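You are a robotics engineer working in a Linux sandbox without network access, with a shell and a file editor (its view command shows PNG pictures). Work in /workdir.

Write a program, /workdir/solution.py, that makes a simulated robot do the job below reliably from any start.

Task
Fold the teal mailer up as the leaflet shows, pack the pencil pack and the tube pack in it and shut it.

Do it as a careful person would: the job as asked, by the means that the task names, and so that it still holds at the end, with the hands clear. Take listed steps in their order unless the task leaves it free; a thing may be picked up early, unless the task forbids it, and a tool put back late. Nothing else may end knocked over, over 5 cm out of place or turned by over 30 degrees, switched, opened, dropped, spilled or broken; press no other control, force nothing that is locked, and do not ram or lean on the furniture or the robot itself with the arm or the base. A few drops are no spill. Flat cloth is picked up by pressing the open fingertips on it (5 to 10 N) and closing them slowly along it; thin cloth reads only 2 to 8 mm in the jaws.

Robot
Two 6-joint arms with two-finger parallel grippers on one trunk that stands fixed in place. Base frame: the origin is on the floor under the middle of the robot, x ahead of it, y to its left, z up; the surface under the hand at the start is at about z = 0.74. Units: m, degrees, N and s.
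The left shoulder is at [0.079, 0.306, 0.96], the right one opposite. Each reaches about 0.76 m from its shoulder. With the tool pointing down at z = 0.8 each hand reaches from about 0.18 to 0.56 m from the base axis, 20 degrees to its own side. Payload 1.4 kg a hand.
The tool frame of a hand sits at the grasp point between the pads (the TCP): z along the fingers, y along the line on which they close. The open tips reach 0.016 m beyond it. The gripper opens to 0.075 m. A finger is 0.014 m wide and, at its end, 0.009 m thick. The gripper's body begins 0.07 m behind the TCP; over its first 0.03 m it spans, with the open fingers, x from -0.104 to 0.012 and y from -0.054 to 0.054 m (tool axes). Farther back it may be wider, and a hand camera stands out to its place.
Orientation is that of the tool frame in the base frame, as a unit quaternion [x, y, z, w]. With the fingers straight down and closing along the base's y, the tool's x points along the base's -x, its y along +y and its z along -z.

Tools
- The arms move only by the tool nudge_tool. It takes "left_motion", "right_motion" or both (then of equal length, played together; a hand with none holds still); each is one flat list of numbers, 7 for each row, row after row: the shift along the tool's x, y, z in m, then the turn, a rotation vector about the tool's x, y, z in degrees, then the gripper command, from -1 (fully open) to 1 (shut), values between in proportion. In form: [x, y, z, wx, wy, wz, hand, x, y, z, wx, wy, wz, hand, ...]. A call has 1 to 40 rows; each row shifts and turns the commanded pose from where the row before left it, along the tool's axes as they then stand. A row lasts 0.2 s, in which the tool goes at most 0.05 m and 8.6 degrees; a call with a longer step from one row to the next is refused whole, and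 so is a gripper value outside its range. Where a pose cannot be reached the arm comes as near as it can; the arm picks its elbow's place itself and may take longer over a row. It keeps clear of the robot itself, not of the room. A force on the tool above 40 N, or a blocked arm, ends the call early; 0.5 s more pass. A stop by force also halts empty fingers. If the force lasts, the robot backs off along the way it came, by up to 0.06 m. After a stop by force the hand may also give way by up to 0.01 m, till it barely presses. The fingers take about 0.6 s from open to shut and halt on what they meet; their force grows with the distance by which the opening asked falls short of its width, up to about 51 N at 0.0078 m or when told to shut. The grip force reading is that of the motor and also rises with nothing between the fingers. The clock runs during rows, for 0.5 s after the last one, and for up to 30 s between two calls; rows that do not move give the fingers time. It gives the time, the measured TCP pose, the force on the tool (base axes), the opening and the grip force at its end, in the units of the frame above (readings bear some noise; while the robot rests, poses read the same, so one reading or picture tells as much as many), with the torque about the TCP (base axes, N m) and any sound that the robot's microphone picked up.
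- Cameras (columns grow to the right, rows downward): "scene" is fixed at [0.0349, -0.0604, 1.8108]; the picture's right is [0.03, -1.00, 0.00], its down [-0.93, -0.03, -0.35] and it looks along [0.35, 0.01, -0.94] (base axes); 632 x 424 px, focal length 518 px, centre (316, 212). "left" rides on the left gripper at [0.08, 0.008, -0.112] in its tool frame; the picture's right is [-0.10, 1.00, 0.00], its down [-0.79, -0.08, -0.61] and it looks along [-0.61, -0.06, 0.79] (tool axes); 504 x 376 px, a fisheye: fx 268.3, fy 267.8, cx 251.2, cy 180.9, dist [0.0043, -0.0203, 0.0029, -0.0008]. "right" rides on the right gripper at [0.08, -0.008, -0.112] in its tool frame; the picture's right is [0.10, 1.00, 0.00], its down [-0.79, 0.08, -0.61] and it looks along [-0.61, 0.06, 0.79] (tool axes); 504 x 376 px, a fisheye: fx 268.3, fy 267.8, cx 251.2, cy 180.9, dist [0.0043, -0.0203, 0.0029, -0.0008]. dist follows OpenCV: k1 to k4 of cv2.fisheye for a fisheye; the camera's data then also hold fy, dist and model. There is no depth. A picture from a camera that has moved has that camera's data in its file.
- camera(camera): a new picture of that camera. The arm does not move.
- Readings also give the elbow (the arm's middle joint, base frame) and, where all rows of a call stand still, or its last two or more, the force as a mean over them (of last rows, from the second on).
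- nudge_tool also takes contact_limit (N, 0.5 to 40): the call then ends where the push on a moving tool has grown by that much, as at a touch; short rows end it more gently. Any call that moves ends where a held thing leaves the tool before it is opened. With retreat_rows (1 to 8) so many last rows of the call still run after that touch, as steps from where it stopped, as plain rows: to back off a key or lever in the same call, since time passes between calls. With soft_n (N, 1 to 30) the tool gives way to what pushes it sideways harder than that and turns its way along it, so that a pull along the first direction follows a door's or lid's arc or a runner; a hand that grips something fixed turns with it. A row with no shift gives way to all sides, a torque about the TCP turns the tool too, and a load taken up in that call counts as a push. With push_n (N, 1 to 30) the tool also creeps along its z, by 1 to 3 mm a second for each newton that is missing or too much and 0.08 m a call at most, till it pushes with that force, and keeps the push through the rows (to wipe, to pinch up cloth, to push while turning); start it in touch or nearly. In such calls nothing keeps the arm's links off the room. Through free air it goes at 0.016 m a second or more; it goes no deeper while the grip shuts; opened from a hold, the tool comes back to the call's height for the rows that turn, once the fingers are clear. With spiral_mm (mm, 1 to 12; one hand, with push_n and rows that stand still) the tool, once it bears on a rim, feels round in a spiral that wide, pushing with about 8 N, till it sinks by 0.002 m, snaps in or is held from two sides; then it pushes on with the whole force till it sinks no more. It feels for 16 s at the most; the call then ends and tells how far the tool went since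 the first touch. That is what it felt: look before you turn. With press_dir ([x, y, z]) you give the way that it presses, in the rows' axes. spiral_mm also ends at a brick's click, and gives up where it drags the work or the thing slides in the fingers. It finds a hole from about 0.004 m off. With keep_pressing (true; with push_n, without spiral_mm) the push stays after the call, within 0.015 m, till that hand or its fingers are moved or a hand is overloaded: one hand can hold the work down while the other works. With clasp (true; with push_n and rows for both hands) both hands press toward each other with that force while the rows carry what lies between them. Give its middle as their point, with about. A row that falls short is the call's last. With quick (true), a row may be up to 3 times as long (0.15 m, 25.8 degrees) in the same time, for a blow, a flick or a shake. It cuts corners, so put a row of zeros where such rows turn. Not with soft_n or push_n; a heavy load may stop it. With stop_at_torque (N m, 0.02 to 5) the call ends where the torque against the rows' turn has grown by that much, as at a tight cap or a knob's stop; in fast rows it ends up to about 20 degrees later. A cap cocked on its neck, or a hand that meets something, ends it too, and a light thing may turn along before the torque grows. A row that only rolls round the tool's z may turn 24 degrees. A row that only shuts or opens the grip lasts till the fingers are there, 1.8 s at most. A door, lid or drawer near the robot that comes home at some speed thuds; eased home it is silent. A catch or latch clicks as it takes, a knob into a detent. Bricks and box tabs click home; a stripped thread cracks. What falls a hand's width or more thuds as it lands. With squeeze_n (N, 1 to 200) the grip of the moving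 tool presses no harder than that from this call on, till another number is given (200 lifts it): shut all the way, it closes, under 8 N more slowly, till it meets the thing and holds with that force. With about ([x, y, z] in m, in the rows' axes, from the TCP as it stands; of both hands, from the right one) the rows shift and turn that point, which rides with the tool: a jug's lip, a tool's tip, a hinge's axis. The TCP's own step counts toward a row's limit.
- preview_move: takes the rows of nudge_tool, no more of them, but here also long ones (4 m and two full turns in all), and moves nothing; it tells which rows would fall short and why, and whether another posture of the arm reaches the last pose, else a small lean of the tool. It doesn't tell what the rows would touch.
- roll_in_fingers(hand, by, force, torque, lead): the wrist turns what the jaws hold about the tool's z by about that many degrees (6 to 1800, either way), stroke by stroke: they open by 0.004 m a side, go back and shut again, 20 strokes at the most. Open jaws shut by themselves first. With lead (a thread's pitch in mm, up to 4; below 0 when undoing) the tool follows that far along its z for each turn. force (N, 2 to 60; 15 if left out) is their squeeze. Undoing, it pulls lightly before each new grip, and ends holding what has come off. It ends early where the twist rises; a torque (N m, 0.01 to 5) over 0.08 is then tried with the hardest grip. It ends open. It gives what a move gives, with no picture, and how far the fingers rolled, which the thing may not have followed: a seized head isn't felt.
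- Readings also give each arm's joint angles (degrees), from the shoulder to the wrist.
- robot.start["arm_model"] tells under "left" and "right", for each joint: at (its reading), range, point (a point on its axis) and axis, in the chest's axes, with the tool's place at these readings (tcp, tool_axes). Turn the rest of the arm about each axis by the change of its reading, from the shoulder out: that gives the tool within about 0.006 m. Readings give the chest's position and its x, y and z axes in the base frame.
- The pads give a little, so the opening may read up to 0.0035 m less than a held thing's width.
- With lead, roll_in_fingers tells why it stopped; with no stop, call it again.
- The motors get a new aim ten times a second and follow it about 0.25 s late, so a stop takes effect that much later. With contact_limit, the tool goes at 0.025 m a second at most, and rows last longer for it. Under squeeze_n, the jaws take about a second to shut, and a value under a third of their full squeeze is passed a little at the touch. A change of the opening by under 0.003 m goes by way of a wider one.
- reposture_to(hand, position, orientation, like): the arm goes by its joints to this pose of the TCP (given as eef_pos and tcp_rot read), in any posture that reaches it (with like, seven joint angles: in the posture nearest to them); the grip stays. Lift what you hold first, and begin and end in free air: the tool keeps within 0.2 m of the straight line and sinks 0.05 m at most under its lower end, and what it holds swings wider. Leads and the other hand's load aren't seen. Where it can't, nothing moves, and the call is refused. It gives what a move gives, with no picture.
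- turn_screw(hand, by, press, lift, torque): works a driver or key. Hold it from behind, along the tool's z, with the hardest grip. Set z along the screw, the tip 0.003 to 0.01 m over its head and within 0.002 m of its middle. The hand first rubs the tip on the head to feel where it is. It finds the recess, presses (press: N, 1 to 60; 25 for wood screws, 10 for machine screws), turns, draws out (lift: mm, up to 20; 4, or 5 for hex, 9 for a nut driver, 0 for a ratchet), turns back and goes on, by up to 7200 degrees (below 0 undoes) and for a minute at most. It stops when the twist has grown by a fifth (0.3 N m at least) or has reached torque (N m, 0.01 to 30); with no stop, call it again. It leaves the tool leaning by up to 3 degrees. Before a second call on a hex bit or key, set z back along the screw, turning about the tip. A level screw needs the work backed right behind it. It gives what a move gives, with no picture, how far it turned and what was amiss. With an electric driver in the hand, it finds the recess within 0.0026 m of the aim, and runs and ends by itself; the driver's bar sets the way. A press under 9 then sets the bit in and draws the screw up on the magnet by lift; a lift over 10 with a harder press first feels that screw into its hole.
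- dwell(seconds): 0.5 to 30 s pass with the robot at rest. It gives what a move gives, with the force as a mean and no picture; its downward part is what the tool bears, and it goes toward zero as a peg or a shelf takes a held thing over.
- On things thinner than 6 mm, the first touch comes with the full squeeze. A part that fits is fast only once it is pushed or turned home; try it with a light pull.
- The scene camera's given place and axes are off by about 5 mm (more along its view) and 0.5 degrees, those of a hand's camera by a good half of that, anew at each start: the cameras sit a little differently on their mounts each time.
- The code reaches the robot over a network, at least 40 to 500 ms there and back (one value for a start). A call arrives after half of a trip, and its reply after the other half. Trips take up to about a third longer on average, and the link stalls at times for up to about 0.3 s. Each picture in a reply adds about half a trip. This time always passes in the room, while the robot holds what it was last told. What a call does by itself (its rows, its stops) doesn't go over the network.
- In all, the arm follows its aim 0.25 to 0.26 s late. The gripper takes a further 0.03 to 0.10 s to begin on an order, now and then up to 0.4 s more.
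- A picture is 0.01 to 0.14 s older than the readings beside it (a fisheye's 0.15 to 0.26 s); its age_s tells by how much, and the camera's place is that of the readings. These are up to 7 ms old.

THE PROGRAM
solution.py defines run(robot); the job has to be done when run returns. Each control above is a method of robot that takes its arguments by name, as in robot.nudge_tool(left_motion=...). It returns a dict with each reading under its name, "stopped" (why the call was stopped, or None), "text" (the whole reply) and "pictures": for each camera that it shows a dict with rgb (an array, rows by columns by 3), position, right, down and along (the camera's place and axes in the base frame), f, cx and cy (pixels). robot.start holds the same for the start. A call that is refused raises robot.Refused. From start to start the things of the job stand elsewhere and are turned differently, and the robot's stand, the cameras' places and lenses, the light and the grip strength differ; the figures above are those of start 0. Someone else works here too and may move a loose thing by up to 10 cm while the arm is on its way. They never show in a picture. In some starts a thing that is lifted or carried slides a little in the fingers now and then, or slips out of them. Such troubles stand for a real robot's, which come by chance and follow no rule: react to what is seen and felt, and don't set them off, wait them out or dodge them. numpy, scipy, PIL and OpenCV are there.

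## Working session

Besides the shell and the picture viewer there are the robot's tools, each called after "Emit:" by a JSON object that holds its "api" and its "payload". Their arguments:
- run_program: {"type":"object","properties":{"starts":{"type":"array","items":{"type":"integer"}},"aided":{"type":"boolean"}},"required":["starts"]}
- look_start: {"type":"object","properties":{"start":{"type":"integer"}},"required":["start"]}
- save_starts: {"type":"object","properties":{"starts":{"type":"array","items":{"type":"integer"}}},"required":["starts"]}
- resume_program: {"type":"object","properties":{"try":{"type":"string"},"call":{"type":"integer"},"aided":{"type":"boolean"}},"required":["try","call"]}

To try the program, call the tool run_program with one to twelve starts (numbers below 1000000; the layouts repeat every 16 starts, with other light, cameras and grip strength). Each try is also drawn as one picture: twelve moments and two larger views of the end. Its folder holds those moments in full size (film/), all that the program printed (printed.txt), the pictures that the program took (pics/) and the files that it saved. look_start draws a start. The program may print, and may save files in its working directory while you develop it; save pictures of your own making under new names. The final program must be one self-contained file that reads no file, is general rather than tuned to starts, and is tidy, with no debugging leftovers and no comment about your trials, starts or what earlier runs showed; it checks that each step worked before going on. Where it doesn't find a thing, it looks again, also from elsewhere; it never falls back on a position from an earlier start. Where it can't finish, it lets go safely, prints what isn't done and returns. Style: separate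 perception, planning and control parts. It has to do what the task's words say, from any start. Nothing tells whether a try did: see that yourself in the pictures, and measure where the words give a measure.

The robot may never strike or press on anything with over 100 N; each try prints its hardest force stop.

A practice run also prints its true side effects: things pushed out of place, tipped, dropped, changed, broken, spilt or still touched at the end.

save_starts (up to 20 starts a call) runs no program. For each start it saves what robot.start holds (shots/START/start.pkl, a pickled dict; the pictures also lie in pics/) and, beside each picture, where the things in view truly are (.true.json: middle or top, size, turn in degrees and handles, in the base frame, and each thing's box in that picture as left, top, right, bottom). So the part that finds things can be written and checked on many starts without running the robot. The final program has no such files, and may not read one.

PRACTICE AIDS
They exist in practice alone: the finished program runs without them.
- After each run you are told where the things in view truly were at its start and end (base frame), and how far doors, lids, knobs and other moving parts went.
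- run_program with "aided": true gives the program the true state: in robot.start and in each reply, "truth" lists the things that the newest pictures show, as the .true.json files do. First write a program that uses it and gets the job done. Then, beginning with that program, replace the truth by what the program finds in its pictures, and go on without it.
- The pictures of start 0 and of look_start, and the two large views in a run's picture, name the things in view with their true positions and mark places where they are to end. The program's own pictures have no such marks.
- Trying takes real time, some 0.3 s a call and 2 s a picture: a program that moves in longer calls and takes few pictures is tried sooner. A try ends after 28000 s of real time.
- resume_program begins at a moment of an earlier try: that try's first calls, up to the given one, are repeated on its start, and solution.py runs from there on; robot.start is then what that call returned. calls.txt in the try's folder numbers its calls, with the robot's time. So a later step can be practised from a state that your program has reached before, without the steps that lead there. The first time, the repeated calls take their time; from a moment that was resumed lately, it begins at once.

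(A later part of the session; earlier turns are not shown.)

```bash
cd /workdir; cat src/d_skills.py
```

```text
from c_control import *


class Flaps:
    """Pinching up, clamping and bending the flaps of the blank, and carrying it by them."""

    def __init__(self, rig):
        self.rig = rig

    def pinch(self, handle, enough):
        """Tip a flap up, stroke after stroke, till it rests at this angle or more."""
        for _ in range(7):
            M = self.rig.approach(handle.hand, lambda M: [handle.pinching(M, handle.root, w) for w in (60, 22)], squeeze_n=200)
            if self.rig.belief.angle(handle.name) >= enough:
                return
            self.tip_up(handle, M)
        raise Setback(f"the {handle.name} flap does not come up")

    def tip_up(self, handle, M):
        """One finger holds the flap's root down while the other tips its edge up, for as long as the edge stays on it."""
        rig, hand, arm, press = self.rig, handle.hand, self.rig.arms[handle.hand], handle.PRESS
        angle = rig.belief.angle(handle.name)
        rig.move(hand, handle.pinching(M, handle.root, 10), shift=0.004)
        x = handle.root - 0.7 * (handle.where(M, arm.pose, handle.HEEL)[0] - handle.root)
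        rig.move(hand, handle.pinching(M, x, 3, press=1), shift=0.002)
        x = handle.where(M, arm.pose, handle.HEEL)[0]
        rig.move(hand, handle.pinching(M, x, 1, press=0.85 * press))
        flex = handle.where(M, arm.pose, handle.HEEL) - (x, 1)

        def on_heel(*keys):
            heel = -(arm.width / 2 + FINGER) / MM
            x, w = handle.where(M, arm.pose, heel) - flex
            return [handle.pinching(M, x, w + up, lift, share * press, heel, opening) for lift, share, opening, up in keys]

        rig.expect(20, {handle.name: angle + 12})
        with contextlib.suppress(Setback):
            rig.move(hand, handle.pinching(M, x, 1, 0, 0.85 * press, handle.HEEL + 2.5, handle.length - 4), hold=7, squeeze_n=7.5)
            rig.move(hand, on_heel((0.2, 1, handle.length - 14, 0)), degrees=0.9 if angle < 8 else 3, squeeze_n=11)
            rig.move(hand, on_heel(*((t, 1.05 - 0.2 * t, handle.length - 14, 0) for t in np.arange(2, 7) / 6)), degrees=2.6)
        lift, share = (handle.tipped(M, arm.pose), 0) if arm.astray else (1, 0.4)
        ways = on_heel((lift, share, 75, 0), (lift, 0, 75, 2), (0.85 * lift, 0, 75, 24), (0.1 * lift, 0, 75, 69))
        rig.move(hand, ways[0], hold=2, squeeze_n=200)
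        rig.move(hand, ways[1:], shift=0.02)
        rig.belief.disturb(4 * MM, 2)

    def clamp(self, handle, standing, depth=DEPTH):
        """Close the jaws on a lifted flap; gives the angle at which they hold it."""
        rig, hand = self.rig, handle.hand

        def entry(M):
            return handle.entry(M, max(rig.belief.angle(handle.name), 20), depth, standing)

        ways = entry(rig.approach(hand, lambda M: entry(M)["near"], squeeze_n=200))
        need(rig.belief.angle(handle.name) > (30 if standing else 15), f"the {handle.name} flap lies too low to be clamped")
        rig.expect(20, {handle.name: 45})
        rig.move(hand, ways["astride"], shift=0.012 if standing else 0.008)
        rig.move(hand, ways["close"], 0.006, 4, 1)
        self.check_clamp(handle)
        return 88 if standing else 62

    def check_clamp(self, handle):
        need(0.7 * MM < self.rig.arms[handle.hand].width < 5.5 * MM, f"the {handle.name} flap is not in the jaws")

    def bend(self, handle, M, start, end, depth=DEPTH):
        angles = np.linspace(start, end, int(abs(end - start) / 8) + 2)[1:]
        self.rig.move(handle.hand, [handle.held(M, a, depth, press=1 + 3 * (a > 125)) for a in angles], degrees=7)

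    def carry(self, handle, path, angle, depth=DEPTH):
        self.rig.belief.expect_place(path[len(path) // 2], 0.06, 25)
        self.rig.move(handle.hand, [handle.held(M, angle, depth, up=2) for M in path], 0.03, 7)
        self.check_clamp(handle)
        self.rig.belief.expect_place(path[-1], 7 * MM, 3.5)

    def release(self, handle, M, angle, rest, depth=DEPTH):
        """Ease the flap back toward its rest as far as the arm can follow, and let it go."""
        rig, hand = self.rig, handle.hand
        eased = next((a for a in np.arange(max(rest + 8, 45), angle, 5)
                      if least_comfort(hand, [handle.held(M, a, d) for d in (depth, -30)]) > 8), angle)
        self.bend(handle, M, angle, eased, depth)
        rig.move(hand, handle.held(M, eased, depth, 30), hold=2)
        rig.move(hand, next((way for way in (handle.held(M, eased, d, 30) for d in (-30, -15)) if comfort(hand, way) > 3),
                            handle.held(M, eased, -5, 30)), shift=0.02)
        rig.expect(8, {handle.name: rest})
        rig.belief.disturb((eased - rest) * 0.3 * MM, 2)

    def hop(self, hop):
        """Carry the mailer as planned, unless the pinch has pushed the hold out of reach."""
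        rig, handle = self.rig, hop.handle
        if hop.pinch:
            self.pinch(hop.pinch, handle.STANDING if hop.standing else handle.LOW)
            if hop.pinch.hand != handle.hand:
                rig.retire(hop.pinch.hand)
        before = rig.belief.angle(handle.name)
        if hop.pinch and least_comfort(handle.hand, sum(handle.entry(rig.M, before, DEPTH, hop.standing).values(), [])) < 0:
            return
        angle = self.clamp(handle, hop.standing)
        M, shape = rig.M, apply(inverse(rig.M), rig.belief.points())
        if hop.angle != angle:
            self.bend(handle, M, angle, hop.angle)
        path = slide(M, hop.path[-1], shape, rig.room)
        self.carry(handle, path, hop.angle)
        self.release(handle, path[-1], hop.angle, max(before, rest_angle(hop.angle)))

    def crease_front(self, stations):
        """Bend the front wall far over, so that it stays up, and bring the blank to the next station."""
        rig, side = self.rig, stations.side
        handle, depth = Handle("front", HAND_AT[side], -side, -30 * side), 15
        angle = self.clamp(handle, True, depth)
        M = rig.M
        rig.expect(20, {"front": 70})
        self.bend(handle, M, angle, 154, depth)
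        self.bend(handle, M, 154, 88, depth)
        path = slide(M, stations.back, apply(inverse(M), rig.belief.points()), rig.room)
        self.carry(handle, path, 88, depth)
        self.release(handle, path[-1], 88, 78, depth)
        rig.expect(5, {name: min(rig.belief.angle(name), 12) for name in ("front ear+", "front ear-")})

    def crease_back(self, side):
        """With the floor held down, pull the back wall up by the tuck and push it far over by the lid."""
        rig, hand, holder = self.rig, HAND_AT[side], HAND_AT[-side]
        flat = rig.belief.angle("back") < 12
        if flat and rig.belief.angle("tuck") < Handle.LOW:
            margin, handle = Porter(rig.belief, rig.room).pinch("tuck", rig.M)
            need(margin > 2, "the tuck flap is out of reach")
            rig.retire(OTHER[handle.hand])
            self.pinch(handle, Handle.LOW)
        rig.retire(hand)
        M = rig.approach(holder, lambda M: [floor_hold(M, side, up) for up in (90, 40)])
        rig.move(holder, floor_hold(M, side, 2, 1), shift=0.008)
        rig.move(holder, floor_hold(M, side, 0, 17))
        rig.expect(8, {"front": min(rig.belief.angle("front"), 70)})
        handle = Handle("back", hand, side, 0, -10)

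        def plan(M):
            return back_wall_ways(M, handle, *(rig.belief.angle(name) for name in ("back", "lid", "tuck")))

        if flat:
            self.clamp(Handle("tuck", hand, side, 0, -10), False)
            ways = plan(rig.M)
            rig.expect(25, {"back": 45, "lid": -15, "tuck": 20})
            rig.move(hand, ways["pull"] + ways["lower"])
            self.check_clamp(handle)
            rig.move(hand, ways["open"], hold=2)
        else:
            ways = plan(rig.approach(hand, lambda M: plan(M)["near"], squeeze_n=200))
            rig.expect(25, {"back": 60, "lid": -20, "tuck": 15})
        rig.move(hand, ways["slide"], shift=0.015)
        rig.move(hand, ways["clamp"], hold=3)
        self.check_clamp(handle)
        rig.expect(20, {"back ear+": -25, "back ear-": -25})
        rig.move(hand, ways["fold"], shift=0.015)
        rig.move(holder, [floor_hold(M, side, up, 0, out) for up, out in ((0, 0), (47, 22), (72, 42), (110, 115))], shift=0.02)
        for way in ways["crease"]:
            rig.move(hand, way, hold=1)
        rig.move(hand, ways["stand"], shift=0.015)
        rig.move(hand, ways["free"], hold=2)
        rig.move(hand, ways["leave"], shift=0.02)
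        rig.expect(6, {"back": 86, "lid": -42, "tuck": 11})
        rig.expect(12, {"back ear+": -40, "back ear-": -40})
        rig.belief.disturb(4 * MM, 2)


class Sides:
    """Turning the ears in and rolling the side walls over them."""

    def __init__(self, rig):
        self.rig, self.clicks = rig, {}

    def hold_front(self, side, u, w, lean):
        rig, hand = self.rig, HAND_AT[side]
        M = rig.approach(hand, lambda M: [front_hold(M, side, u, 85, lean, 35, rig.belief.angle("front"))], squeeze_n=200)
        rig.move(hand, [front_hold(M, side, u, 45, lean, 35, rig.belief.angle("front")), front_hold(M, side, u, w, lean, 35)], shift=0.015)
        rig.move(hand, front_hold(M, side, u, w, lean), hold=3)
        need(0.7 * MM < rig.arms[hand].width < 5.5 * MM, "the front wall is not in the jaws")
        rig.expect(3, {"front": 89})

    def hold_wall(self, side):
        rig, hand = self.rig, HAND_AT[side]
        M = rig.approach(hand, lambda M: [wall_hold(M, side, 30, 65)], squeeze_n=200)
        rig.move(hand, wall_hold(M, side, 30, -6), shift=0.015)
        rig.move(hand, wall_hold(M, side, 7.5, -6), hold=3)
        need(6 * MM < rig.arms[hand].width < 13 * MM, "the side wall is not in the jaws")

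    def pin(self, side, station, press):
        """Slide the held mailer to a station and press it on the table there."""
        rig, hand = self.rig, HAND_AT[side]
        T = station @ inverse(rig.M) @ rig.arms[hand].way.T
        rig.move(hand, [Way(T), Way(T, force=-press * UP)], 0.012, 4)
        rig.belief.expect_place(station, 6 * MM, 3)

    def turn_ears(self, side):
        """Sweep both ears in, and again each one that does not stay there."""
        rig, hand = self.rig, HAND_AT[side]
        ears = {wall: wall + " ear" + TAG[side] for wall in ("back", "front")}
        for stroke in range(8):
            wall = next((wall for wall, ear in ears.items() if rig.belief.angle(ear) < (80 if stroke < 5 else 74)), None)
            if wall is None:
                return
            ways = ear_ways(rig.approach(hand, lambda M: ear_ways(M, side, wall)["above"]), side, wall)
            rig.expect(6, {name: rig.belief.angle(name) for name in ("back", "lid", *ears.values())})
            rig.expect(35, {ears[wall]: 65})
            for part, shift in (("behind", 0.015), ("hook", 0.012), ("sweep", 0.010), ("leave", 0.015)):
                rig.move(hand, ways[part], shift)
            rig.look(hand)
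        raise Setback("the ears do not stay turned in")

    def stand_back_wall(self, side):
        """Take the back ear and set its wall square."""
        rig, hand = self.rig, HAND_AT[side]
        M = rig.approach(hand, lambda M: [ear_grip(M, side, rig.belief.angle("back"), 34, 45)])
        wall = rig.belief.angle("back")
        rig.move(hand, [ear_grip(M, side, wall, 34), ear_grip(M, side, wall, 0)], shift=0.012, hold=2)
        rig.move(hand, ear_grip(M, side, 93, 0, press=3), degrees=3)
        rig.move(hand, [ear_grip(M, side, 90, 0), ear_grip(M, side, 90, 30)], hold=2)
        rig.move(hand, ear_grip(M, side, 90, 30, 45), shift=0.02)
        rig.expect(3, {"back": 87})

    def roll_wall(self, side, last):
        """The holder tips the box so that a fingertip gets under the side flap, which is then rolled over the ears."""
        rig, hand, holder = self.rig, HAND_AT[side], HAND_AT[-side]
        creases = [name + TAG[side] for name in ("outer", "top", "inner")]
        M = rig.approach(hand, lambda M: [side_tip(M, side, 240, 60)])
        hold, curl, self.clicks[side] = inverse(M) @ rig.arms[holder].way.T, rig.belief.angle(creases[2]), rig.clicks
        rig.move(hand, side_tip(M, side, 228, 14), shift=0.015)
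        rig.move(holder, [Way(M @ hold), Way(tilted(M, side, 9) @ hold)], degrees=3)
        rig.move(hand, [side_tip(M, side, 196, 15), side_tip(M, side, 190, 22)], shift=0.012)
        rig.move(holder, [Way(M @ hold), Way(M @ hold, force=-10 * UP)], degrees=3)
        rig.expect(30, dict.fromkeys(creases, 45))
        ways = [side_way(M, side, key, curl) for key in SIDE_KEYS]
        rig.move(hand, ways[:4], 0.012, 4)
        rig.move(hand, ways[4:6], 0.008, 4)
        if last:
            rig.let_go(holder)
            rig.retire(holder)
        rig.move(hand, ways[6:-2], 0.012, 4)
        rig.move(hand, Way(ways[-2].T, 0), 0.012, 4, 5, squeeze_n=22)
        rig.move(hand, Way(ways[-1].T, 0, -3 * UP), degrees=3, hold=3, squeeze_n=8)
        need(6 * MM < rig.arms[hand].width < 13 * MM, "the side wall is not doubled up in the jaws")
        self.seat(M, side)
        rig.expect(1.5, {creases[0]: 90})
        rig.expect(4, {creases[1]: 76, creases[2]: 103})
        rig.expect(2, {wall + " ear" + TAG[side]: 90 for wall in ("front", "back")})
        rig.belief.disturb(4 * MM, 3)
        rig.let_go(hand)

    def seat(self, M, side):
        """With the jaws lightly shut on a doubled-up side wall, stroke its inner half down till the tab clicks into the floor."""
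        rig, hand, arm = self.rig, HAND_AT[side], self.rig.arms[HAND_AT[side]]
        for attempt in range(5):
            if attempt or arm.grip > 16:
                rig.move(hand, [wall_hold(M, side, 8.2, 3), wall_hold(M, side, 14, 3)], shift=0.004, hold=1, squeeze_n=200)
                rig.move(hand, wall_hold(M, side, 0, 3), hold=5, squeeze_n=7)
            rig.move(hand, wall_hold(M, side, 8.2), hold=3, squeeze_n=200)
            rig.move(hand, wall_hold(M, side, 8.2, -10, 14), shift=0.003, hold=1)
            if self.home(side) and (arm.grip < 22 or attempt > 1):
                return

    def home(self, side):
        """Whether a side wall's tab has clicked since that wall was last rolled."""
        return self.rig.clicks > self.clicks.get(side, np.inf)

    def stands(self, side):
        """Look whether a rolled side wall has stayed shut or has sprung open."""
        rig, hand = self.rig, HAND_AT[side]
        creases = [name + TAG[side] for name in ("outer", "top", "inner")]
        rig.move(hand, rig.route(hand, ridge_way(rig.M, side, 115)))
        rig.choose(hand, dict(zip(creases, (90, 86, 94))), dict(zip(creases, (50, 38, 66))))
        return rig.belief.angle(creases[0]) > 75

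    def press_ridge(self, side):
        """Press on a side wall till its tab clicks into the floor."""
        rig, hand, clicks = self.rig, HAND_AT[side], self.rig.clicks
        rig.move(hand, ridge_way(rig.M, side, 66), shift=0.015)
        for press in (6, 13, 19):
            rig.move(hand, ridge_way(rig.M, side, 62, press))
            if rig.clicks > clicks:
                break
        rig.move(hand, [ridge_way(rig.M, side, 64), ridge_way(rig.M, side, 115)], shift=0.015)


class Packs:
    """Looking at the packs from close by, picking them up and setting them down."""

    LOW, OVER_WALL = 0.03, 0.076

    def __init__(self, rig):
        self.rig = rig

    def spot(self, pack, hand, expected, radius=0.16):
        """A pack's pose from a hand's camera, if it lies near the expected one, be it higher or lower."""
        rig = self.rig
        sighting, best, quality = rig.sighting(rig.view(hand)), None, pack.faint
        for base in sorted(TABLE + np.array([0.002, 0.02, 0.04]), key=lambda base: abs(base - expected[2, 3])):
            P, found = find_pack(sighting, pack, rig.room, base, expected[:3, 3], radius)
            if found > quality:
                best, quality = P @ pose(R=turn(UP, 180 * (apart(P, expected)[1] > 90))), found + 0.03
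            if quality > pack.clear:
                break
        return best

    def inspect(self, pack, P):
        """Look from above whether a pack lies about here, and note what is seen."""
        rig = self.rig
        hand = "left" if P[1, 3] > 0 else "right"
        rig.retire(OTHER[hand])
        rig.go(hand, lookout(hand, np.clip(P[:3, 3], (0.28, -0.46, 0), (min(rig.room.foot - 0.07, 0.6), 0.46, 1))), squeeze_n=200)
        seen = self.spot(pack, hand, P)
        if seen is None:
            rig.room.empty.setdefault(pack, []).append(P[:3, 3])
        else:
            rig.room.packs[pack] = seen

    def take(self, pack, P, plan, opening):
        """Grip a pack lying at P as planned; the plan is made again if a close look finds it elsewhere."""
        rig, room = self.rig, self.rig.room
        for _ in range(4):
            transfer = plan(P)
            need(transfer, f"the {pack.name} cannot be gripped where it lies")
            hand, arm = transfer.hand, rig.arms[transfer.hand]
            rig.retire(OTHER[hand])
            rig.go(hand, Way(drawn_in(hand, P @ transfer.pick, 0.075), OPEN), squeeze_n=200)
            expected, P = P, self.spot(pack, hand, P)
            room.packs.pop(pack, None)
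            room.hints[pack] = expected if P is None else P
            need(P is not None, f"the {pack.name} is no longer there")
            if apart(P, expected)[0] < 0.025 and apart(P, expected)[1] < 10 and comfort(hand, Way(P @ transfer.pick)) > 0:
                break
        else:
            raise Setback(f"the {pack.name} does not keep still")
        pick = P @ transfer.pick
        rig.move(hand, [Way(shifted(pick, UP * up), opening) for up in (0.035, 0.008)], shift=0.012)
        if P[2, 3] < TABLE + 0.01:
            rig.move(hand, Way(shifted(pick, -UP * 0.006), force=-3 * UP), shift=0.002)
            pick = shifted(pick, UP * np.clip(arm.pose[2, 3] - pick[2, 3] + 0.006, -0.008, 0.004))
        rig.move(hand, [Way(pick), Way(pick), Way(pick, 0)], hold=6, squeeze_n=30)
        if abs(arm.width - pack.size[2]) < 5 * MM:
            self.topple(hand)
        elif not self.holds(pack, hand):
            room.empty.setdefault(pack, []).append(P[:3, 3])
        need(self.holds(pack, hand), f"the {pack.name} is not in the jaws")
        return transfer

    def topple(self, hand):
        """Push over a pack that stands on its narrow side between the jaws, away from the mailer."""
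        T = shifted(self.rig.arms[hand].way.T, UP * 0.022)
        away = T[:3, 1] * np.sign(T[:3, 1] @ (T[:3, 3] - self.rig.M[:3, 3]))
        self.rig.move(hand, [Way(T, 0.04), Way(shifted(T, away * 0.01), OPEN), Way(shifted(T, away * 0.055))], shift=0.008, squeeze_n=200)

    def holds(self, pack, hand):
        return abs(self.rig.arms[hand].width - pack.size[1] + 2 * MM) < 6 * MM

    @contextlib.contextmanager
    def carrying(self, pack, transfer):
        """After a setback, a pack still held is set down; either way it is next looked for below the hand."""
        rig = self.rig
        try:
            yield
        except Setback:
            held = rig.arms[transfer.hand].pose @ inverse(transfer.grip)
            P = rig.room.hints[pack] = table_pose(*held[:2, 3], yaw_of(held))
            rig.room.packs.pop(pack, None)
            if self.holds(pack, transfer.hand):
                if in_mailer(inverse(rig.M) @ P, 0.08):
                    P = rig.M @ pose(pack.berth, turn(UP, 180 * (apart(P, rig.M)[1] > 90)))
                self.put(pack, transfer, P @ transfer.grip)
            raise
        rig.room.hints.pop(pack)

    def put(self, pack, transfer, place):
        """Set the held pack down with the hand at this pose; gives the pack's pose."""
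        rig, hand, arm = self.rig, transfer.hand, self.rig.arms[transfer.hand]
        ups = (max(arm.way.T[2, 3] - place[2, 3], 0.02), 0.012)
        rig.move(hand, [Way(shifted(place, UP * up)) for up in ups], shift=0.012)
        rig.move(hand, Way(place, force=-3 * UP), shift=0.003)
        need(self.holds(pack, hand), f"the {pack.name} is no longer in the jaws")
        here, slack = arm.pose, pack.size[1] + 0.009
        rig.move(hand, [Way(here)] + [Way(here, slack) for _ in range(4)] + [Way(shifted(here, UP * 0.045)),
                        Way(drawn_in(hand, here, 0.065)), Way(drawn_in(hand, here, 0.085), OPEN)], shift=0.02, squeeze_n=200)
        Q = here @ inverse(transfer.grip)
        return pose([*Q[:2, 3], (place @ inverse(transfer.grip))[2, 3]], turn(UP, yaw_of(Q)))

    def lift(self, transfer, height):
        """Bring the held pack's bottom to this height over the table, or at least clear of what it lay on."""
        T = self.rig.arms[transfer.hand].way.T
        lift = max(TABLE + height - (T @ inverse(transfer.grip))[2, 3], 0.012)
        self.rig.move(transfer.hand, Way(drawn_in(transfer.hand, T, lift)), shift=0.015)

    def set_aside(self, pack, P, plan):
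        rig = self.rig
        transfer = self.take(pack, P, plan, 0.07)
        with self.carrying(pack, transfer):
            self.lift(transfer, self.LOW)
            rig.move(transfer.hand, rig.route(transfer.hand, Way(shifted(transfer.place, UP * self.LOW))), shift=0.03)
            rig.room.packs[pack] = self.put(pack, transfer, transfer.place)

    def ways_in(self, hand, over):
        """Low over the table to beside the mailer, and then just clear of its wall."""
        rig = self.rig
        outward = rig.M[:3, 0] * np.sign(rig.M[:3, 0] @ (rig.arms[hand].way.T[:3, 3] - rig.M[:3, 3]))
        beside = [Way(shifted(over, outward * distance + UP * (self.LOW - self.OVER_WALL))) for distance in (0.175, 0.21, 0.26, 0.32)]
        beside = [way for way in beside if comfort(hand, way) > 3 and thing_gap(way.T, 0.04, rig.belief.points()) > 0.012]
        options = []
        for way in beside:
            high = Way(drawn_in(hand, beside[0].T, self.OVER_WALL - self.LOW))
            with contextlib.suppress(Setback):
                options.append(rig.route(hand, way) + [beside[0], high, Way(over)])
        return min(options or [rig.route(hand, Way(over))], key=lambda ways: max(way.T[2, 3] for way in ways) + len(ways) * 0.1 * MM)

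    def stow(self, pack, P, plan, opening):
        """Move a pack into the mailer, which is looked at again from just above, and see where it has come to lie."""
        rig, room = self.rig, self.rig.room
        transfer = self.take(pack, P, plan, opening)
        hand, place = transfer.hand, inverse(rig.M) @ transfer.place
        with self.carrying(pack, transfer):
            if in_mailer(inverse(rig.M) @ room.hints[pack], 0.06):
                self.lift(transfer, self.OVER_WALL)
            else:
                self.lift(transfer, self.LOW)
                rig.move(hand, self.ways_in(hand, rig.M @ shifted(place, UP * (self.OVER_WALL - pack.berth[2]))), shift=0.03)
            room.packs[pack] = rig.arms[hand].pose @ inverse(transfer.grip)
            rig.look(hand)
            del room.packs[pack]
            expected = self.put(pack, transfer, rig.M @ place)
        seen = self.spot(pack, hand, expected, 0.09)
        room.packed[pack] = inverse(rig.M) @ (expected if seen is None else seen)


class Lid:
    """Standing the lid up, turning its wings and tuck flap in, and lowering it."""

    def __init__(self, rig):
        self.rig, self.squared = rig, False

    def stand(self):
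        rig = self.rig

        def ways(M):
            return raise_lid_ways(M, rig.belief.angle("back") + rig.belief.angle("lid"))

        way = ways(rig.approach("right", lambda M: [backed(ways(M)["astride"][0], 0.11)], squeeze_n=200))
        rig.expect(20, {"lid": -25})
        rig.move("right", way["astride"], shift=0.015)
        rig.move("right", way["raise"], 0.010, 5)
        rig.move("right", way["clamp"], hold=3)
        need(0.7 * MM < rig.arms["right"].width < 5.5 * MM, "the lid is not in the jaws")
        rig.move("right", way["hold"])
        rig.expect(3, {"back": 90, "lid": -1})
        rig.expect(6, {"tuck": 6})

    def turn_wing(self, wing):
        rig, hand = self.rig, wing.hand
        ways = wing.ways(rig.approach(hand, lambda M: wing.ways(M)["above"]))
        rig.expect(35, {wing.name: 60})
        rig.move(hand, ways["behind"], shift=0.02)
        rig.move(hand, ways["turn"], shift=0.008)
        rig.move(hand, ways["roll"], shift=0.008)
        rig.move(hand, ways["clamp"], shift=0.008, hold=3)
        need(0.7 * MM < rig.arms[hand].width < 8 * MM, f"the {hand} wing and the lid are not in the jaws")
        rig.move(hand, ways["hold"])
        rig.expect(2, {wing.name: 172})
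        rig.belief.disturb(3 * MM, 2)

    def leave_wing(self, wing):
        self.rig.move(wing.hand, wing.ways(self.rig.M)["leave"], shift=0.012)
        self.rig.expect(10, {wing.name: 96})

    def lower(self):
        """The left hand turns the lid while the right one keeps the tuck flap bent, till it is inside the front wall."""
        rig = self.rig
        M = rig.M
        rig.go("right", backed(tuck_way(M, 0, -15, 4), 0, 0.035))
        rig.expect(35, {"tuck": 50})
        rig.move("right", tuck_way(M, 0, -15, 4), shift=0.02)
        rig.move("right", [tuck_way(M, 0, *key) for key in TUCK_KEYS], shift=0.008)
        rig.expect(35, {"lid": 30})
        for keys in STEER_KEYS:
            rig.move_together(dict(zip(HANDS, map(list, zip(*(steer_ways(M, *key) for key in keys))))), shift=0.02)

        def clamp(opening=0, p=LEFT_WING.clamp, force=(0, 0, 0)):
            return LEFT_WING.on_lid(M, p, 71, opening, force)

        rig.move_together({"left": clamp(force=(0, 0, 2)), "right": [tuck_way(M, 71, 100, -22, 28, 0), tuck_way(M, 71, 100, -22, 22, 0, 12),
                                                                   at(M, (0, -64, 120), aim(35, -15, 0))]}, shift=0.012)
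        rig.move("right", [lid_top(M, -30, 112), lid_top(M, -32, 93, 2)], shift=0.008)
        rig.move("left", [clamp(8), clamp(8), clamp(12, (75, 68, 0)), clamp(12, (125, 95, -4))], shift=0.01)
        rig.expect(10, {LEFT_WING.name: 100})
        rig.expect(4, {"front": 87})
        rig.belief.expect_place(M @ pose((-0.012, 0.006, 0), turn(UP, 11)), 4 * MM, 3)
        self.press_down(M)

    def press_down(self, M):
        rig = self.rig
        rig.move("right", [lid_top(M, -34, 80, 3), lid_top(M, -36, 65, 5)], shift=0.006)
        rig.move("right", lid_top(M, -36, 62, 7), shift=0.003)
        rig.move("right", [lid_top(M, -36, w) for w in (66, 80, 130)], shift=0.008)
        rig.expect(20, {"lid": 80})
        rig.expect(8, {"tuck": 88})
        rig.belief.disturb(8 * MM, 5)

    def is_shut(self):
        """Look from the side whether the lid lies on the box, stands ajar or has sprung open."""
        rig = self.rig
        rig.retire("left")
        rig.go("right", beside_lid(rig.M), squeeze_n=200)
        rig.choose("right", *({"lid": lid, "tuck": tuck} for lid, tuck in ((90, 89), (76, 101), (58, 70), (36, 65))))
        return rig.belief.angle("lid") > 83

    def square(self):
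        """Press the front wall, which the tuck flap has pushed out a little, back against the box."""
        rig, M, self.squared = self.rig, self.rig.M, True
        for hand, way in square_ways(M, 20, 50).items():
            rig.go(hand, way)
        for keys, shift in ((((20,),), 0.015), (((4,), (0, 0, 5)), 0.005), (((4,), (20,), (20, 50)), 0.015)):
            ways = [square_ways(M, *key) for key in keys]
            rig.move_together({hand: [way[hand] for way in ways] for hand in HANDS}, shift)
        rig.expect(2, {"front": 90})
        rig.belief.disturb(5 * MM, 3)
```

```bash
cd /workdir; cat src/c_control.py; cat src/b3_strokes.py
```

```text
from b4_plans import *
# ======================================================================================
# Control
# ======================================================================================


def need(condition, otherwise):
    if not condition:
        raise Setback(otherwise)


class Arm:
    """What one arm was told and what it read, and how both differ from where the tool truly is."""

    def __init__(self, hand, belief, reply):
        self.hand, self.belief, self.kinematics = hand, belief, KINEMATICS[hand]
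        self.local, self.drift = np.zeros(6), np.zeros(6)
        self.take(reply)
        self.told, self.way, self.astray = self.read, Way(self.pose, self.width), False

    def take(self, reply):
        self.read = pose(reply[self.hand + "_eef_pos"], Rotation.from_quat(reply[self.hand + "_tcp_rot"]).as_matrix())
        q = self.kinematics.solve(self.read)
        self.q = np.radians(np.delete(reply[self.hand + "_joint angles"], 2)) if q is None else q
        self.width, self.posture = reply[self.hand + "_gripper_width"], reply[self.hand + "_joint angles"]
        self.force, self.grip = np.array(reply[self.hand + "_force"]), reply[self.hand + "_gripper_force"]

    def restart(self):
        """After a stop the command lies only roughly where the arm is."""
        self.told, self.way, self.astray = self.read, Way(self.pose, self.way.opening), True

    @property
    def offsets(self):
        return self.belief.x[Belief.JOINTS[self.hand]]

    @property
    def holding(self):
        clamping = self.width > max(self.way.opening, 0) + 0.7 * MM and self.way.opening < 10 * MM
        return clamping or np.linalg.norm(self.way.force) > 3

    @property
    def pose(self):
        return nudged(self.kinematics.forward(self.q + self.offsets), self.local)

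    def joints_for(self, T):
        q = self.kinematics.solve(nudged(T, -self.local))
        need(q is not None and (Kinematics.LOW < q - self.offsets).all() and (q - self.offsets < Kinematics.HIGH).all(),
             f"the {self.hand} hand cannot reach {np.round(T[:3, 3], 3)}")
        return q - self.offsets

    def rows(self, ways, shift, degrees, hold):
        """Commanded poses and grips along the ways, led on for the joints' friction and give."""
        path, last = [], self.way
        for way in ways:
            way.opening = last.opening if way.opening is None else way.opening
            count = max(steps(last.T, way.T, shift, degrees), int(np.linalg.norm(way.force - last.force) / 5) + 1)
            path += [last.toward(way, (i + 1) / count) for i in range(count)]
            last = way
        joints = [self.joints_for(way.T) for way in [self.way] + path]
        rows, told = [], self.told
        for way, before, q in zip(path, joints, joints[1:]):
            reversal = np.radians(1.5 if np.linalg.norm(way.force) > 15 else 0.1)
            self.drift = np.clip(self.drift + (q - before) / reversal, -1, 1)
            target = self.kinematics.forward(q + SAG + STICTION * self.drift + give(self.kinematics, q, way.wrench()))
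            count = steps(told, target, 0.049, 8.5)
            grip = float(np.clip(1 - 2 * way.opening / OPEN, -1, 1))
            rows += [(between(told, target, (i + 1) / count), grip) for i in range(count)]
            told = target
        self.way = last
        return rows + rows[-1:] * hold


class Rig:
    """The robot's two arms and three cameras, with what is known about the mailer and the room."""

    def __init__(self, robot):
        self.robot, self.belief, self.room = robot, Belief(), Room()
        self.random, self.clicks = np.random.default_rng(0), 0
        self.arms = {hand: Arm(hand, self.belief, robot.start) for hand in HANDS}
        self.mounts = {hand: find_mount(Picture(robot.start["pictures"][hand]), hand) for hand in HANDS}

    @property
    def M(self):
        return self.belief.place()

    def move(self, hand, ways, shift=0.04, degrees=8, hold=0, **options):
        self.move_together({hand: ways}, shift, degrees, hold, **options)

    def move_together(self, ways, shift=0.04, degrees=8, hold=0, **options):
        """Move hands along their ways in steps no longer than shift and degrees, then hold for some rows."""
        rows = {hand: self.arms[hand].rows(way if isinstance(way, list) else [way], shift, degrees, hold)
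                for hand, way in ways.items()}
        length = max(map(len, rows.values()))
        for first in range(0, length, 40):
            motions, told = {}, {hand: self.arms[hand].told for hand in rows}
            for hand, path in rows.items():
                numbers = motions[hand + "_motion"] = []
                for T, grip in (path + path[-1:] * (length - len(path)))[first:first + 40]:
                    step, told[hand] = inverse(told[hand]) @ T, T
                    numbers += [round(float(n), 6) for n in (*step[:3, 3], *np.degrees(log_rot(step[:3, :3])), grip)]
            reply = self._call(self.robot.nudge_tool, **motions, **options)
            for hand in rows:
                self.arms[hand].told = told[hand]
            self._take(reply)

    def _take(self, reply):
        trouble = reply["stopped"]
        self.clicks += "click" in str(reply.get("heard"))
        for hand, arm in self.arms.items():
            arm.take(reply)
            short = [reply[key] for key in reply if key.startswith(hand) and "out of reach" in key]
            if reply["stopped"] or short:
                arm.restart()
                trouble = trouble or f"the {hand} hand fell short: {short[0]}"
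        if trouble:
            raise (Slip if "left the tool" in trouble else Setback)(trouble)

    def route(self, hand, goal, but=None):
        arm = self.arms[hand]
        goal.opening = arm.way.opening if goal.opening is None else goal.opening
        return route(hand, arm.way, goal, np.vstack([self.belief.points(), self.room.points(but)]), self.arms[OTHER[hand]].pose)

    def go(self, hand, goal, but=None, **options):
        """Move a hand through free air, unless it is there already."""
        way = self.arms[hand].way
        if steps(way.T, goal.T, 0.012, 3) > 1 or way.opening != goal.opening:
            self.move(hand, self.route(hand, goal, but), **options)

    def view(self, camera):
        picture = Picture(self.robot.camera(camera=camera)["pictures"][camera])
        arms = {hand: (arm.q, arm.width) for hand, arm in self.arms.items()}
        return View(picture, arms, *((camera, self.mounts[camera]) if camera in HANDS else ()))

    def sighting(self, view):
        return Sighting(self.belief, view, self.room)

    def learn(self, view):
        return self.adopt(track(self.belief, view, self.room, self.random), view)

    def adopt(self, fit, view):
        """Update the belief from a fit, if it shows the mailer; the arms' ways keep meaning the poses they are in."""
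        if fit.sound:
            before = {hand: arm.pose for hand, arm in self.arms.items()}
            self.belief.x, self.belief.P = fit.x, fit.P
            if view.hand:
                self.arms[view.hand].local = fit.x[Belief.LOCAL].copy()
            for hand, arm in self.arms.items():
                arm.way.T = arm.pose @ inverse(before[hand]) @ arm.way.T
        return fit.sound

    def look(self, camera):
        self.belief.disturb(2 * MM, 1)
        return self.learn(self.view(camera))

    def choose(self, hand, *guesses):
        """Look, and believe whichever of these guesses at some creases explains the picture best."""
        view, fits = self.view(hand), []
        for angles in guesses:
            belief = copy.deepcopy(self.belief)
            for name, degrees in angles.items():
                belief.expect_angle(name, degrees, 3)
            fits.append(Sighting(belief, view, self.room).fit(self.random))
        best = max(fits, key=lambda fit: fit.merit)
        need(self.adopt(best, view), f"the {hand} hand's camera does not find the mailer")

    def expect(self, spread, angles):
        for name, degrees in angles.items():
            self.belief.expect_angle(name, degrees, spread)

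    def approach(self, hand, ways_at, but=None, **options):
        """Go to the ways that belong to the mailer's place and look from there; follow if it lies elsewhere."""
        for _ in range(3):
            first, *further = ways_at(self.M)
            if self.arms[hand].astray:
                self.move(hand, self.route(hand, first, but), **options)
                self._anchor(hand)
            self.move(hand, self.route(hand, first, but) + further, **options)
            need(self.look(hand) or self.arms[OTHER[hand]].holding, f"the {hand} hand's camera does not find the mailer")
            if steps(self.arms[hand].way.T, ways_at(self.M)[-1].T, 0.018, 9) == 1:
                return self.M
        raise Setback("the mailer does not keep still")

    def let_go(self, hand, opening=0.03, back=0.08, up=0.0):
        """Take the force off, open the jaws and draw back along the fingers."""
        arm = self.arms[hand]
        here = Way(arm.pose, arm.way.opening)
        options = [backed(Way(here.T, opening), back * t, up * t + 0.04 * rise) for t in (1, 0.6, 0.3) for rise in (0, 1)]
        away = next((way for way in options if comfort(hand, way) > 3), Way(here.T, opening))
        self.move(hand, [here] + [Way(here.T, opening) for _ in range(3)] + [away], shift=0.02, squeeze_n=200)

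    def retire(self, *hands, spot=()):
        """Bring free hands to their perches."""
        goals = {hand: perch(hand, *spot) for hand in hands or HANDS}
        ways = {hand: self.route(hand, goal) for hand, goal in goals.items() if steps(self.arms[hand].way.T, goal.T, 0.03, 8) > 1}
        if ways:
            self.move_together(ways, squeeze_n=200)
        for hand in goals:
            self._anchor(hand)

    def _anchor(self, hand):
        """After a stop, name the commanded pose outright, so that the rows that follow count from a known place."""
        arm = self.arms[hand]
        if not arm.astray:
            return
        position, orientation = arm.told[:3, 3].tolist(), Rotation.from_matrix(arm.told[:3, :3]).as_quat().tolist()
        self._take(self._call(self.robot.reposture_to, hand=arm.hand, position=position, orientation=orientation, like=list(arm.posture)))
        arm.astray = False

    def _call(self, control, **arguments):
        try:
            return control(**arguments)
        except self.robot.Refused as refusal:
            raise Setback(str(refusal)) from refusal
from b2_planning import *


def perch(hand, x=0.30, y=0.39, z=0.99, roll=35, lean=0):
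    """Open jaws high over the table, the camera looking ahead and inward."""
    return Way(pose([x, y * SIDE[hand], z], aim(lean, 0, 180 - roll * SIDE[hand])), OPEN)


PERCHES = [(0.30, 0.27, 0.99, 25), (0.40, 0.16, 0.95, 0), (0.27, 0.24, 0.94, 0, 20), (0.42, 0.40, 0.95, -10), (0.27, 0.16, 0.97, 60)]


def aim(lean_u, lean_v, roll):
    """A hand that points down, leans toward +u and +v, and has its camera at the azimuth roll."""
    return exp_rot(np.radians([-lean_v, lean_u, 0])) @ frame(-UP, np.array([cosd(roll), sind(roll), 0]))


def lookout(hand, spot):
    """Open jaws over a spot, which the hand's camera then sees clear of the fingers."""
    home = unit((KINEMATICS[hand].shoulder - spot) * [1, 1, 0])
    attitudes = [turn(np.cross(UP, home), lean) @ aim(0, 0, roll) for lean in (0, 20, -20) for roll in range(0, 360, 45)]
    return max((Way(pose(spot - 0.14 * R[:, 2], R), OPEN) for R in attitudes), key=lambda way: min(comfort(hand, way), 25))


def at(M, p, R, side=1, opening=0, force=(0, 0, 0), point=(0, 0, TIP)):
    """The way that puts a point of the tool at p in the frame M, mirrored in u for side -1; p and opening in mm."""
    flip, handed = np.array([side, 1, 1]), np.array([1, side, 1])
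    point = np.array(point) * handed
    R = flip[:, None] * R * handed
    T = pose(np.array(p) * MM * flip - R @ point, R)
    return Way(M @ T, opening * MM, M[:3, :3] @ (np.array(force) * flip), point)


def backed(way, back, up=0.0):
    """The way drawn back along the fingers and raised."""
    return Way(shifted(way.T, UP * up - way.T[:3, 2] * back), way.opening)


def ray(degrees):
    return np.array([cosd(degrees), sind(degrees)])


def tip_corners(R):
    """The corners of the shut fingertips from their middle, in mm."""
    return np.array([[x, y, 0] for x in (-7, 7) for y in (-8, 8)]) @ R.T


def rest_angle(peak):
    """Where a crease springs back to from this angle."""
    return max(0.6 * (peak - 14), 0.0)


class Handle:
    """A place on a flap's free edge and how a hand is turned to it. x runs outward from the crease, in mm."""

    PRESS, HEEL, LOW, STANDING = 24, -45.5, 21, 36

    def __init__(self, name, hand, sense, along, pitch=0):
        panel = PANELS[INDEX[name]]
        out = np.cross(UP, panel.axis)
        self.name, self.hand, self.sense, self.along, self.pitch = name, hand, sense, along, pitch
        self.length = ((panel.outline - panel.hinge) @ out).max() / MM
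        self.frame = pose(panel.hinge + panel.axis * along * MM, np.column_stack([out, -panel.axis, UP]))
        self.root, self.lift = self.length - 77, 48 if name == "tuck" else 40

    def way(self, M, x, w, lean, offset=0, opening=0, force=(0, 0), pitched=1.0):
        """The fingertips' middle, or a point offset outward from it, at x and w; the hand leans outward."""
        R = aim(lean, 0, -90 * self.sense) @ turn(EY, self.pitch * pitched)
        return at(M @ self.frame, (x, 0, w), R, 1, opening, (force[0], 0, force[1]), (0, -self.sense * offset * MM, TIP))

    def where(self, M, T, offset):
        return apply(inverse(M @ self.frame) @ T, [0, -self.sense * offset * MM, TIP])[::2] / MM

    def tipped(self, M, T):
        """The share of a pinch's lift by which a hand has tipped."""
        x, _, w = T[:3, 2] @ (M @ self.frame)[:3, :3]
        return float(np.clip((3.5 - np.degrees(np.arctan2(-x, -w))) / (self.lift + 3.5), 0, 1))

    def held(self, M, angle, depth, opening=0, up=0, press=0):
        x, w = (self.length - depth) * ray(angle)
        return self.way(M, x, w + 1.5 + up, 90 - angle, 0, opening, (0, -press))

    def pinching(self, M, x, w, lift=0.0, press=0, heel=HEEL, opening=75):
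        """The inner finger's heel on the flap's root; the hand tips inward about it by this share of the lift."""
        return self.way(M, x, w, 3.5 - lift * (self.lift + 3.5), heel, opening, (-press * min(lift, 0.2), -press), lift ** 2)

    def pinch_ways(self, M):
        """The extremes of a pinch: one finger presses beside the crease while the other lifts the edge."""
        return [self.pinching(M, self.root, 60)] + [self.pinching(M, self.root, 0, lift, self.PRESS) for lift in (1, 0, 0.5, 0.75)]

    def entry(self, M, angle, depth, standing):
        """The ways by which the jaws close on a standing flap from above, or on a low one from beyond its edge."""
        x, w = self.length * ray(angle)
        if standing:
            w = min(self.length - depth, w - 13)
            x = (x + w * cosd(angle) / sind(angle)) / 2
            return {"near": [self.way(M, x, w + 50, 2, 0, 40)], "astride": [self.way(M, x, w, 2, 0, 40)],
                    "close": [self.way(M, x, w, 2, 0, opening) for opening in (20, 10, 0, 0, 0)] + [self.held(M, 88, depth)]}
        x, w = x + 8.3 - 0.62 * depth, max(w - 6.9 - 0.79 * depth, 5)
        return {"near": [self.way(M, x + 30, w + up, 38, 26, 36) for up in (50, 10)],
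                "astride": [self.way(M, x + out, w, 38, 26, 36) for out in (25, 0)],
                "close": [self.way(M, x, w + 1, 38, 12, 8)] + [self.way(M, x - 2, w + 7, 38, 8) for _ in range(3)] + [self.held(M, 62, depth)]}


def back_wall_ways(M, handle, back, lid, tuck):
    """With the tuck clamped, pull a flat back wall and the lid up taut; then, clamped on the lid, fold the wall over and back."""
    def chain(wall, lid, lean, beyond, opening=0, pull=0):
        x, w = 58 * ray(wall) + 99.5 * ray(lid) + beyond * ray(lean)
        return handle.way(M, x, w + 1.5, 90 - lean, 0, opening, pull * ray(lid))

    def deep(wall, push, opening=0, beyond=-24):
        lid = max(44 + (wall - 42) * 0.22, wall - 86)
        return chain(wall, lid, lid, beyond, opening, -push)

    wall, slope = (42, 44) if back < 12 else (back, back + lid)
    gape = 40 if back < 12 and tuck < 40 else 60
    fold = ((55, 0), (70, 0), (85, 0), (100, 0), (115, 2), (130, 4), (142, 5), (150, 8), (158, 12))
    return {"pull": [chain(t, t, max(57, t), 33, pull=4) for t in (5, 15, 30, 45, 60, 70, 80)],
            "lower": [chain(t, t, max(48, t), 33, pull=2) for t in (65, 52, 42)], "open": [chain(42, 44, 46, 33, gape)],
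            "near": [chain(wall, slope, max(slope + tuck / 2, 36), 80, gape)],
            "slide": [chain(wall, slope, max(slope, 36), -24, gape)], "clamp": [chain(wall, slope, max(slope, 36), -24)],
            "fold": [deep(*key) for key in fold if key[0] > wall],
            "crease": [deep(*key) for key in ((165, 17), (171, 22), (175, 27))],
            "stand": [deep(*key) for key in ((168, 15), (158, 8), (145, 4), (130, 0), (115, 0), (100, 0), (92, 0))],
            "free": [deep(92, 0, 70)], "leave": [deep(92, 0, 70, 70)]}


def floor_hold(M, side, up=0, press=0, out=0):
    return at(M, (20, -20 - out, 3 + up), aim(0, -28, 0), side, 0, (0, 0, -press), (0, FINGER, TIP))


def front_hold(M, side, u, w, lean, opening=0, wall=90, press=0):
    return at(M, (u, -51.5 - 50 * cosd(wall), w), aim(lean, 0, 0), side, opening, (0, 0, -press))


# Fingertip u, v, w; the hand's leans and roll; the ear's angle where it is being pushed.
EAR_KEYS = {
    "back": [(160, 104, 60, 55, 0, -86, None), (140, 104, 27, 60, 4, -84, None), (103, 102, 24, 61, 4, -82, None),
             (105, 72, 24, 60, 2, -86, -20), (116, 49, 23, 55, 0, -90, 20), (109, 30, 21, 50, -14, -100, 60),
             (89, 19, 18, 44, -24, -114, 100), (68, 24, 16, 38, -24, -134, 135), (54, 35, 14, 26, -23, -153, 164)],
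    "front": [(126, -85, 70, 35, -16, -134, None), (117, -78, 20, 35, -14, -134, None),
              (119, -50, 20, 35, -14, -136, 20), (109, -29, 20, 35, -12, -144, 60),
              (89, -19, 20, 33, -5, -152, 100), (69, -23, 19, 35, 3, -154, 135), (58, -32, 19, 35, 10, -154, 162)]}


def ear_ways(M, side, wall):
    """A shut fingertip gets behind an ear, sweeps it in well past square, and leaves."""
    keys, sense = EAR_KEYS[wall], 1 if wall == "back" else -1

    def way(key, push=True):
        force, a = np.zeros(3), key[6]
        if push and a is not None:
            along, across = np.array([cosd(a), -sense * sind(a), 0]), np.array([sind(a), sense * cosd(a), 0])
            force = (0.4 * max(a, 0) + 12) / 27 * (0.45 * along - across)
        return at(M, key[:3], aim(*key[3:6]), side, 0, force)

    behind = sum(key[6] is None for key in keys)
    leave = [keys[-2], keys[-3], (112, sense * 24, 24, *keys[-4][3:]), (125, sense * 10, 76, *keys[-4][3:])]
    return {"above": [way(keys[0])], "behind": [way(key) for key in keys[1:behind]],
            "hook": [way(key) for key in keys[behind:-4]], "sweep": [way(key) for key in keys[-4:]],
            "leave": [way(key, False) for key in leave]}


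def ear_grip(M, side, wall, opening, up=0, press=0):
    """Jaws astride the back ear, with the back wall at this angle."""
    R = turn(EX, wall - 90)
    return at(M, R @ [0, -24, 40] + [85, 51.5, 1.5 + up], R @ aim(0, -25, -90), side, opening, (0, -press / 2, -press))


# The three creases of a side flap; the fingertip's distance along the inner wall; lean; opening; push.
SIDE_KEYS = [(26, 14, 6, 36, 42, 0, 0.6), (45, 16, 8, 27, 40, 0, 0.8), (72, 18, 9, 20, 38, 20, 1.2), (90, 30, 14, 18, 36, 36, 2.5),
             (90, 55, 18, 21, 34, 42, 3), (90, 75, 22, 27, 30, 46, 2.7), (90, 85, 37, 33, 18, 45, 2.5), (90, 88, 57, 38, 2, 36, 2.5),
             (90, 86, 71, 41, -8, 33, 2), (90, 80, 100, 42, -8, 15.5, 0), (90, 85, 95, 42, 0, 9.7, 0)]


def side_way(M, side, key, curl=0):
    """The inner finger on the inner wall, which may be curled up already; the other finger keeps outside the outer wall."""
    outer, top, inner, along, lean, opening, push = key
    inner = max(inner, min(curl * (1.2 + push / 4), 48))
    normal = np.insert(ray(outer + top + inner - 90), 1, 0)
    u, w = [88, 1.5] + 58.3 * ray(outer) + 6.7 * ray(outer + top) + along * ray(outer + top + inner)
    R = turn(EY, lean) @ aim(0, -12, -90)
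    corner = min((np.array([0, opening / 2 + y, 0]) for y in (0, 8)), key=lambda c: R @ c @ normal)
    return at(M, [u, -10, w] + 1.5 * normal - R @ corner, R, side, opening, -push * normal)


def side_tip(M, side, u, w):
    return at(M, (u, -10, w), turn(EY, 42) @ aim(0, -12, -90), side)


def tilted(M, side, degrees):
    """The mailer raised on this side, about the other end of its floor."""
    edge, R = np.array([-side * HALF_LENGTH, 0, 0]), turn(EY, -side * degrees)
    return M @ pose(edge - R @ edge, R)


def wall_hold(M, side, opening, up=0, press=0):
    """Jaws astride a finished side wall."""
    return Way(shifted(side_way(M, side, SIDE_KEYS[-1]).T, UP * up * MM), opening * MM, -UP * press)


def ridge_way(M, side, w, press=0):
    return at(M, (81, 0, w), aim(15, -12, 0), side, 0, (0, 0, -press))


def lid_frame(back, lid):
    """From the lid's crease: u, along the lid, and toward its inner face."""
    return pose(np.array([0, *([51.5, 1.5] + 58 * ray(back))]) * MM, turn(EX, back + lid))


def raise_lid_ways(M, lid):
    """Open jaws slide over the lid's right edge, stand it up and clamp it."""
    def way(frame_, p, attitude, opening, rear=True, press=0):
        point = (0, -opening / 2 * MM * rear, TIP)
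        return at(M, apply(frame_, np.array(p) * MM) / MM, aim(*attitude), 1, opening, (0, 0, -press), point)

    leaning, upright = lid_frame(89, lid - 89), lid_frame(89, 1)
    return {"astride": [way(leaning, (42, 72, -7), (60, 5, -42), 75, False)],
            "raise": [way(leaning, (52, 70, -12), (57, 4, -34), 70), way(lid_frame(89, -25), (52, 60, -5), (51, 2, -18), 60),
                      way(upright, (50, 55, -2), (45, 0, 0), 40)],
            "clamp": [way(upright, (50, 55, 0), (45, 0, 0), 0)], "hold": [way(upright, (50, 55, 0), (45, 0, 0), 0, press=7)]}


class Wing:
    """How a hand rolls one of the lid's wings flat against the lid, and then holds the lid there."""

    def __init__(self, side, lean, roll, along, clamp):
        self.side, self.lean, self.roll, self.along, self.clamp = side, lean, roll, along, clamp
        self.name, self.hand = "wing" + TAG[side], HAND_AT[side]

    def on_lid(self, M, p, lid=0, opening=0, force=(0, 0, 0)):
        L = lid_frame(90, lid)
        return at(M, apply(L, np.array(p) * MM) / MM, turn(EX, lid) @ aim(self.lean, 0, self.roll), self.side, opening, L[:3, :3] @ force)

    def key(self, M, angle, radius=35, push=1, behind=13):
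        """One finger on the wing's outer face; the other keeps behind the lid."""
        u, inward = 77 + radius * cosd(angle) + 1.5 * sind(angle), radius * sind(angle) - 1.5 * cosd(angle)
        pad = inward - 8 * np.clip((105 - angle) / 30, 0, 1)
        rear = min(pad, -behind)
        force = push * (angle > 0) * 1.7 * (0.4 * angle + 12) / radius * np.array([-sind(angle), 0, cosd(angle)])
        return self.on_lid(M, (u + 7 * cosd(self.lean), self.along - 7 * sind(self.lean), (pad + rear) / 2), 0, pad - rear, force)

    def ways(self, M):
        return {"above": [backed(self.key(M, -20), 0.015, 0.04)], "behind": [self.key(M, -20)],
                "turn": [self.key(M, *key) for key in ((5, 34), (25, 36), (45, 39), (65, 39))],
                "roll": [self.key(M, angle) for angle in (85, 105, 125)],
                "clamp": [self.key(M, 140, 30, behind=10), self.on_lid(M, self.clamp)],
                "hold": [self.on_lid(M, self.clamp, force=(0, -2.5, 0))],
                "leave": [self.on_lid(M, self.clamp)] + [self.key(M, angle, push=0) for angle in (140, 120, 95, 75)]
                + [Way(shifted(self.key(M, 75).T, M[:3, :3] @ [self.side * 0.05, 0, 0.04]))]}


LEFT_WING, RIGHT_WING = Wing(-1, 62, 180, 62, (60, 60, 1.5)), Wing(1, 45, 0, 58, (52, 53, 1.5))


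def tuck_way(M, lid, tuck, lean, radius=38, push=1, off=0):
    """A shut fingertip on the tuck's outer face; the lid's angle counts from upright."""
    R, normal = aim(42, lean, 0), np.array([0, *ray(lid + tuck)])
    p = np.array([0, *([51.5, 59.5] + 99.5 * ray(90 + lid) + radius * ray(90 + lid + tuck))])
    force = -normal * push * (tuck > 0) * 2.7 * (0.4 * tuck + 12) / radius
    return at(M, p + normal * (1.5 + off - (tip_corners(R) @ normal).min()), R, 1, 0, force)


# The tuck flap's angle and the hand's lean; then, call by call, the lid's angle and the tuck flap's.
TUCK_KEYS = [(5, 4), (25, 4), (45, 3), (65, 0), (85, -3), (100, -6), (114, -8)]
STEER_KEYS = [[(lid, 114) for lid in range(5, 31, 5)], [(lid, 114) for lid in range(35, 56, 5)], [(60, 114), (64, 113)], [(68, 111), (71, 109)]]


def steer_ways(M, lid, tuck):
    """Both hands lower the lid: the left one turns it, the right one keeps the tuck bent in."""
    finger = tuck_way(M, lid, tuck, max(-8 - lid / 4, -22), 38 - lid / 8)
    clamp = LEFT_WING.on_lid(M, LEFT_WING.clamp, lid, force=(0, 0, (0.4 * lid + 12) / 20))
    clamp.force += -finger.force - 2 * UP
    return clamp, finger


def lid_top(M, v, w, press=0):
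    return at(M, (0, v, w), aim(30, -10, 0), 1, 0, (0, 0, -press))


def beside_lid(M):
    """Open jaws beside the box, their camera low enough to see a gap under the lid."""
    return at(M, (160, 0, 80), aim(28, 0, 0), 1, 75)


def square_ways(M, out, up=0, push=0):
    """A shut fingertip before the front wall and one behind the back wall."""
    return {HAND_AT[side]: at(M, (0, -side * (62 + out), 44 + up), aim(42, -2 - 6 * side, 0), side, 0, (0, side * push, 0)) for side in (1, -1)}
```

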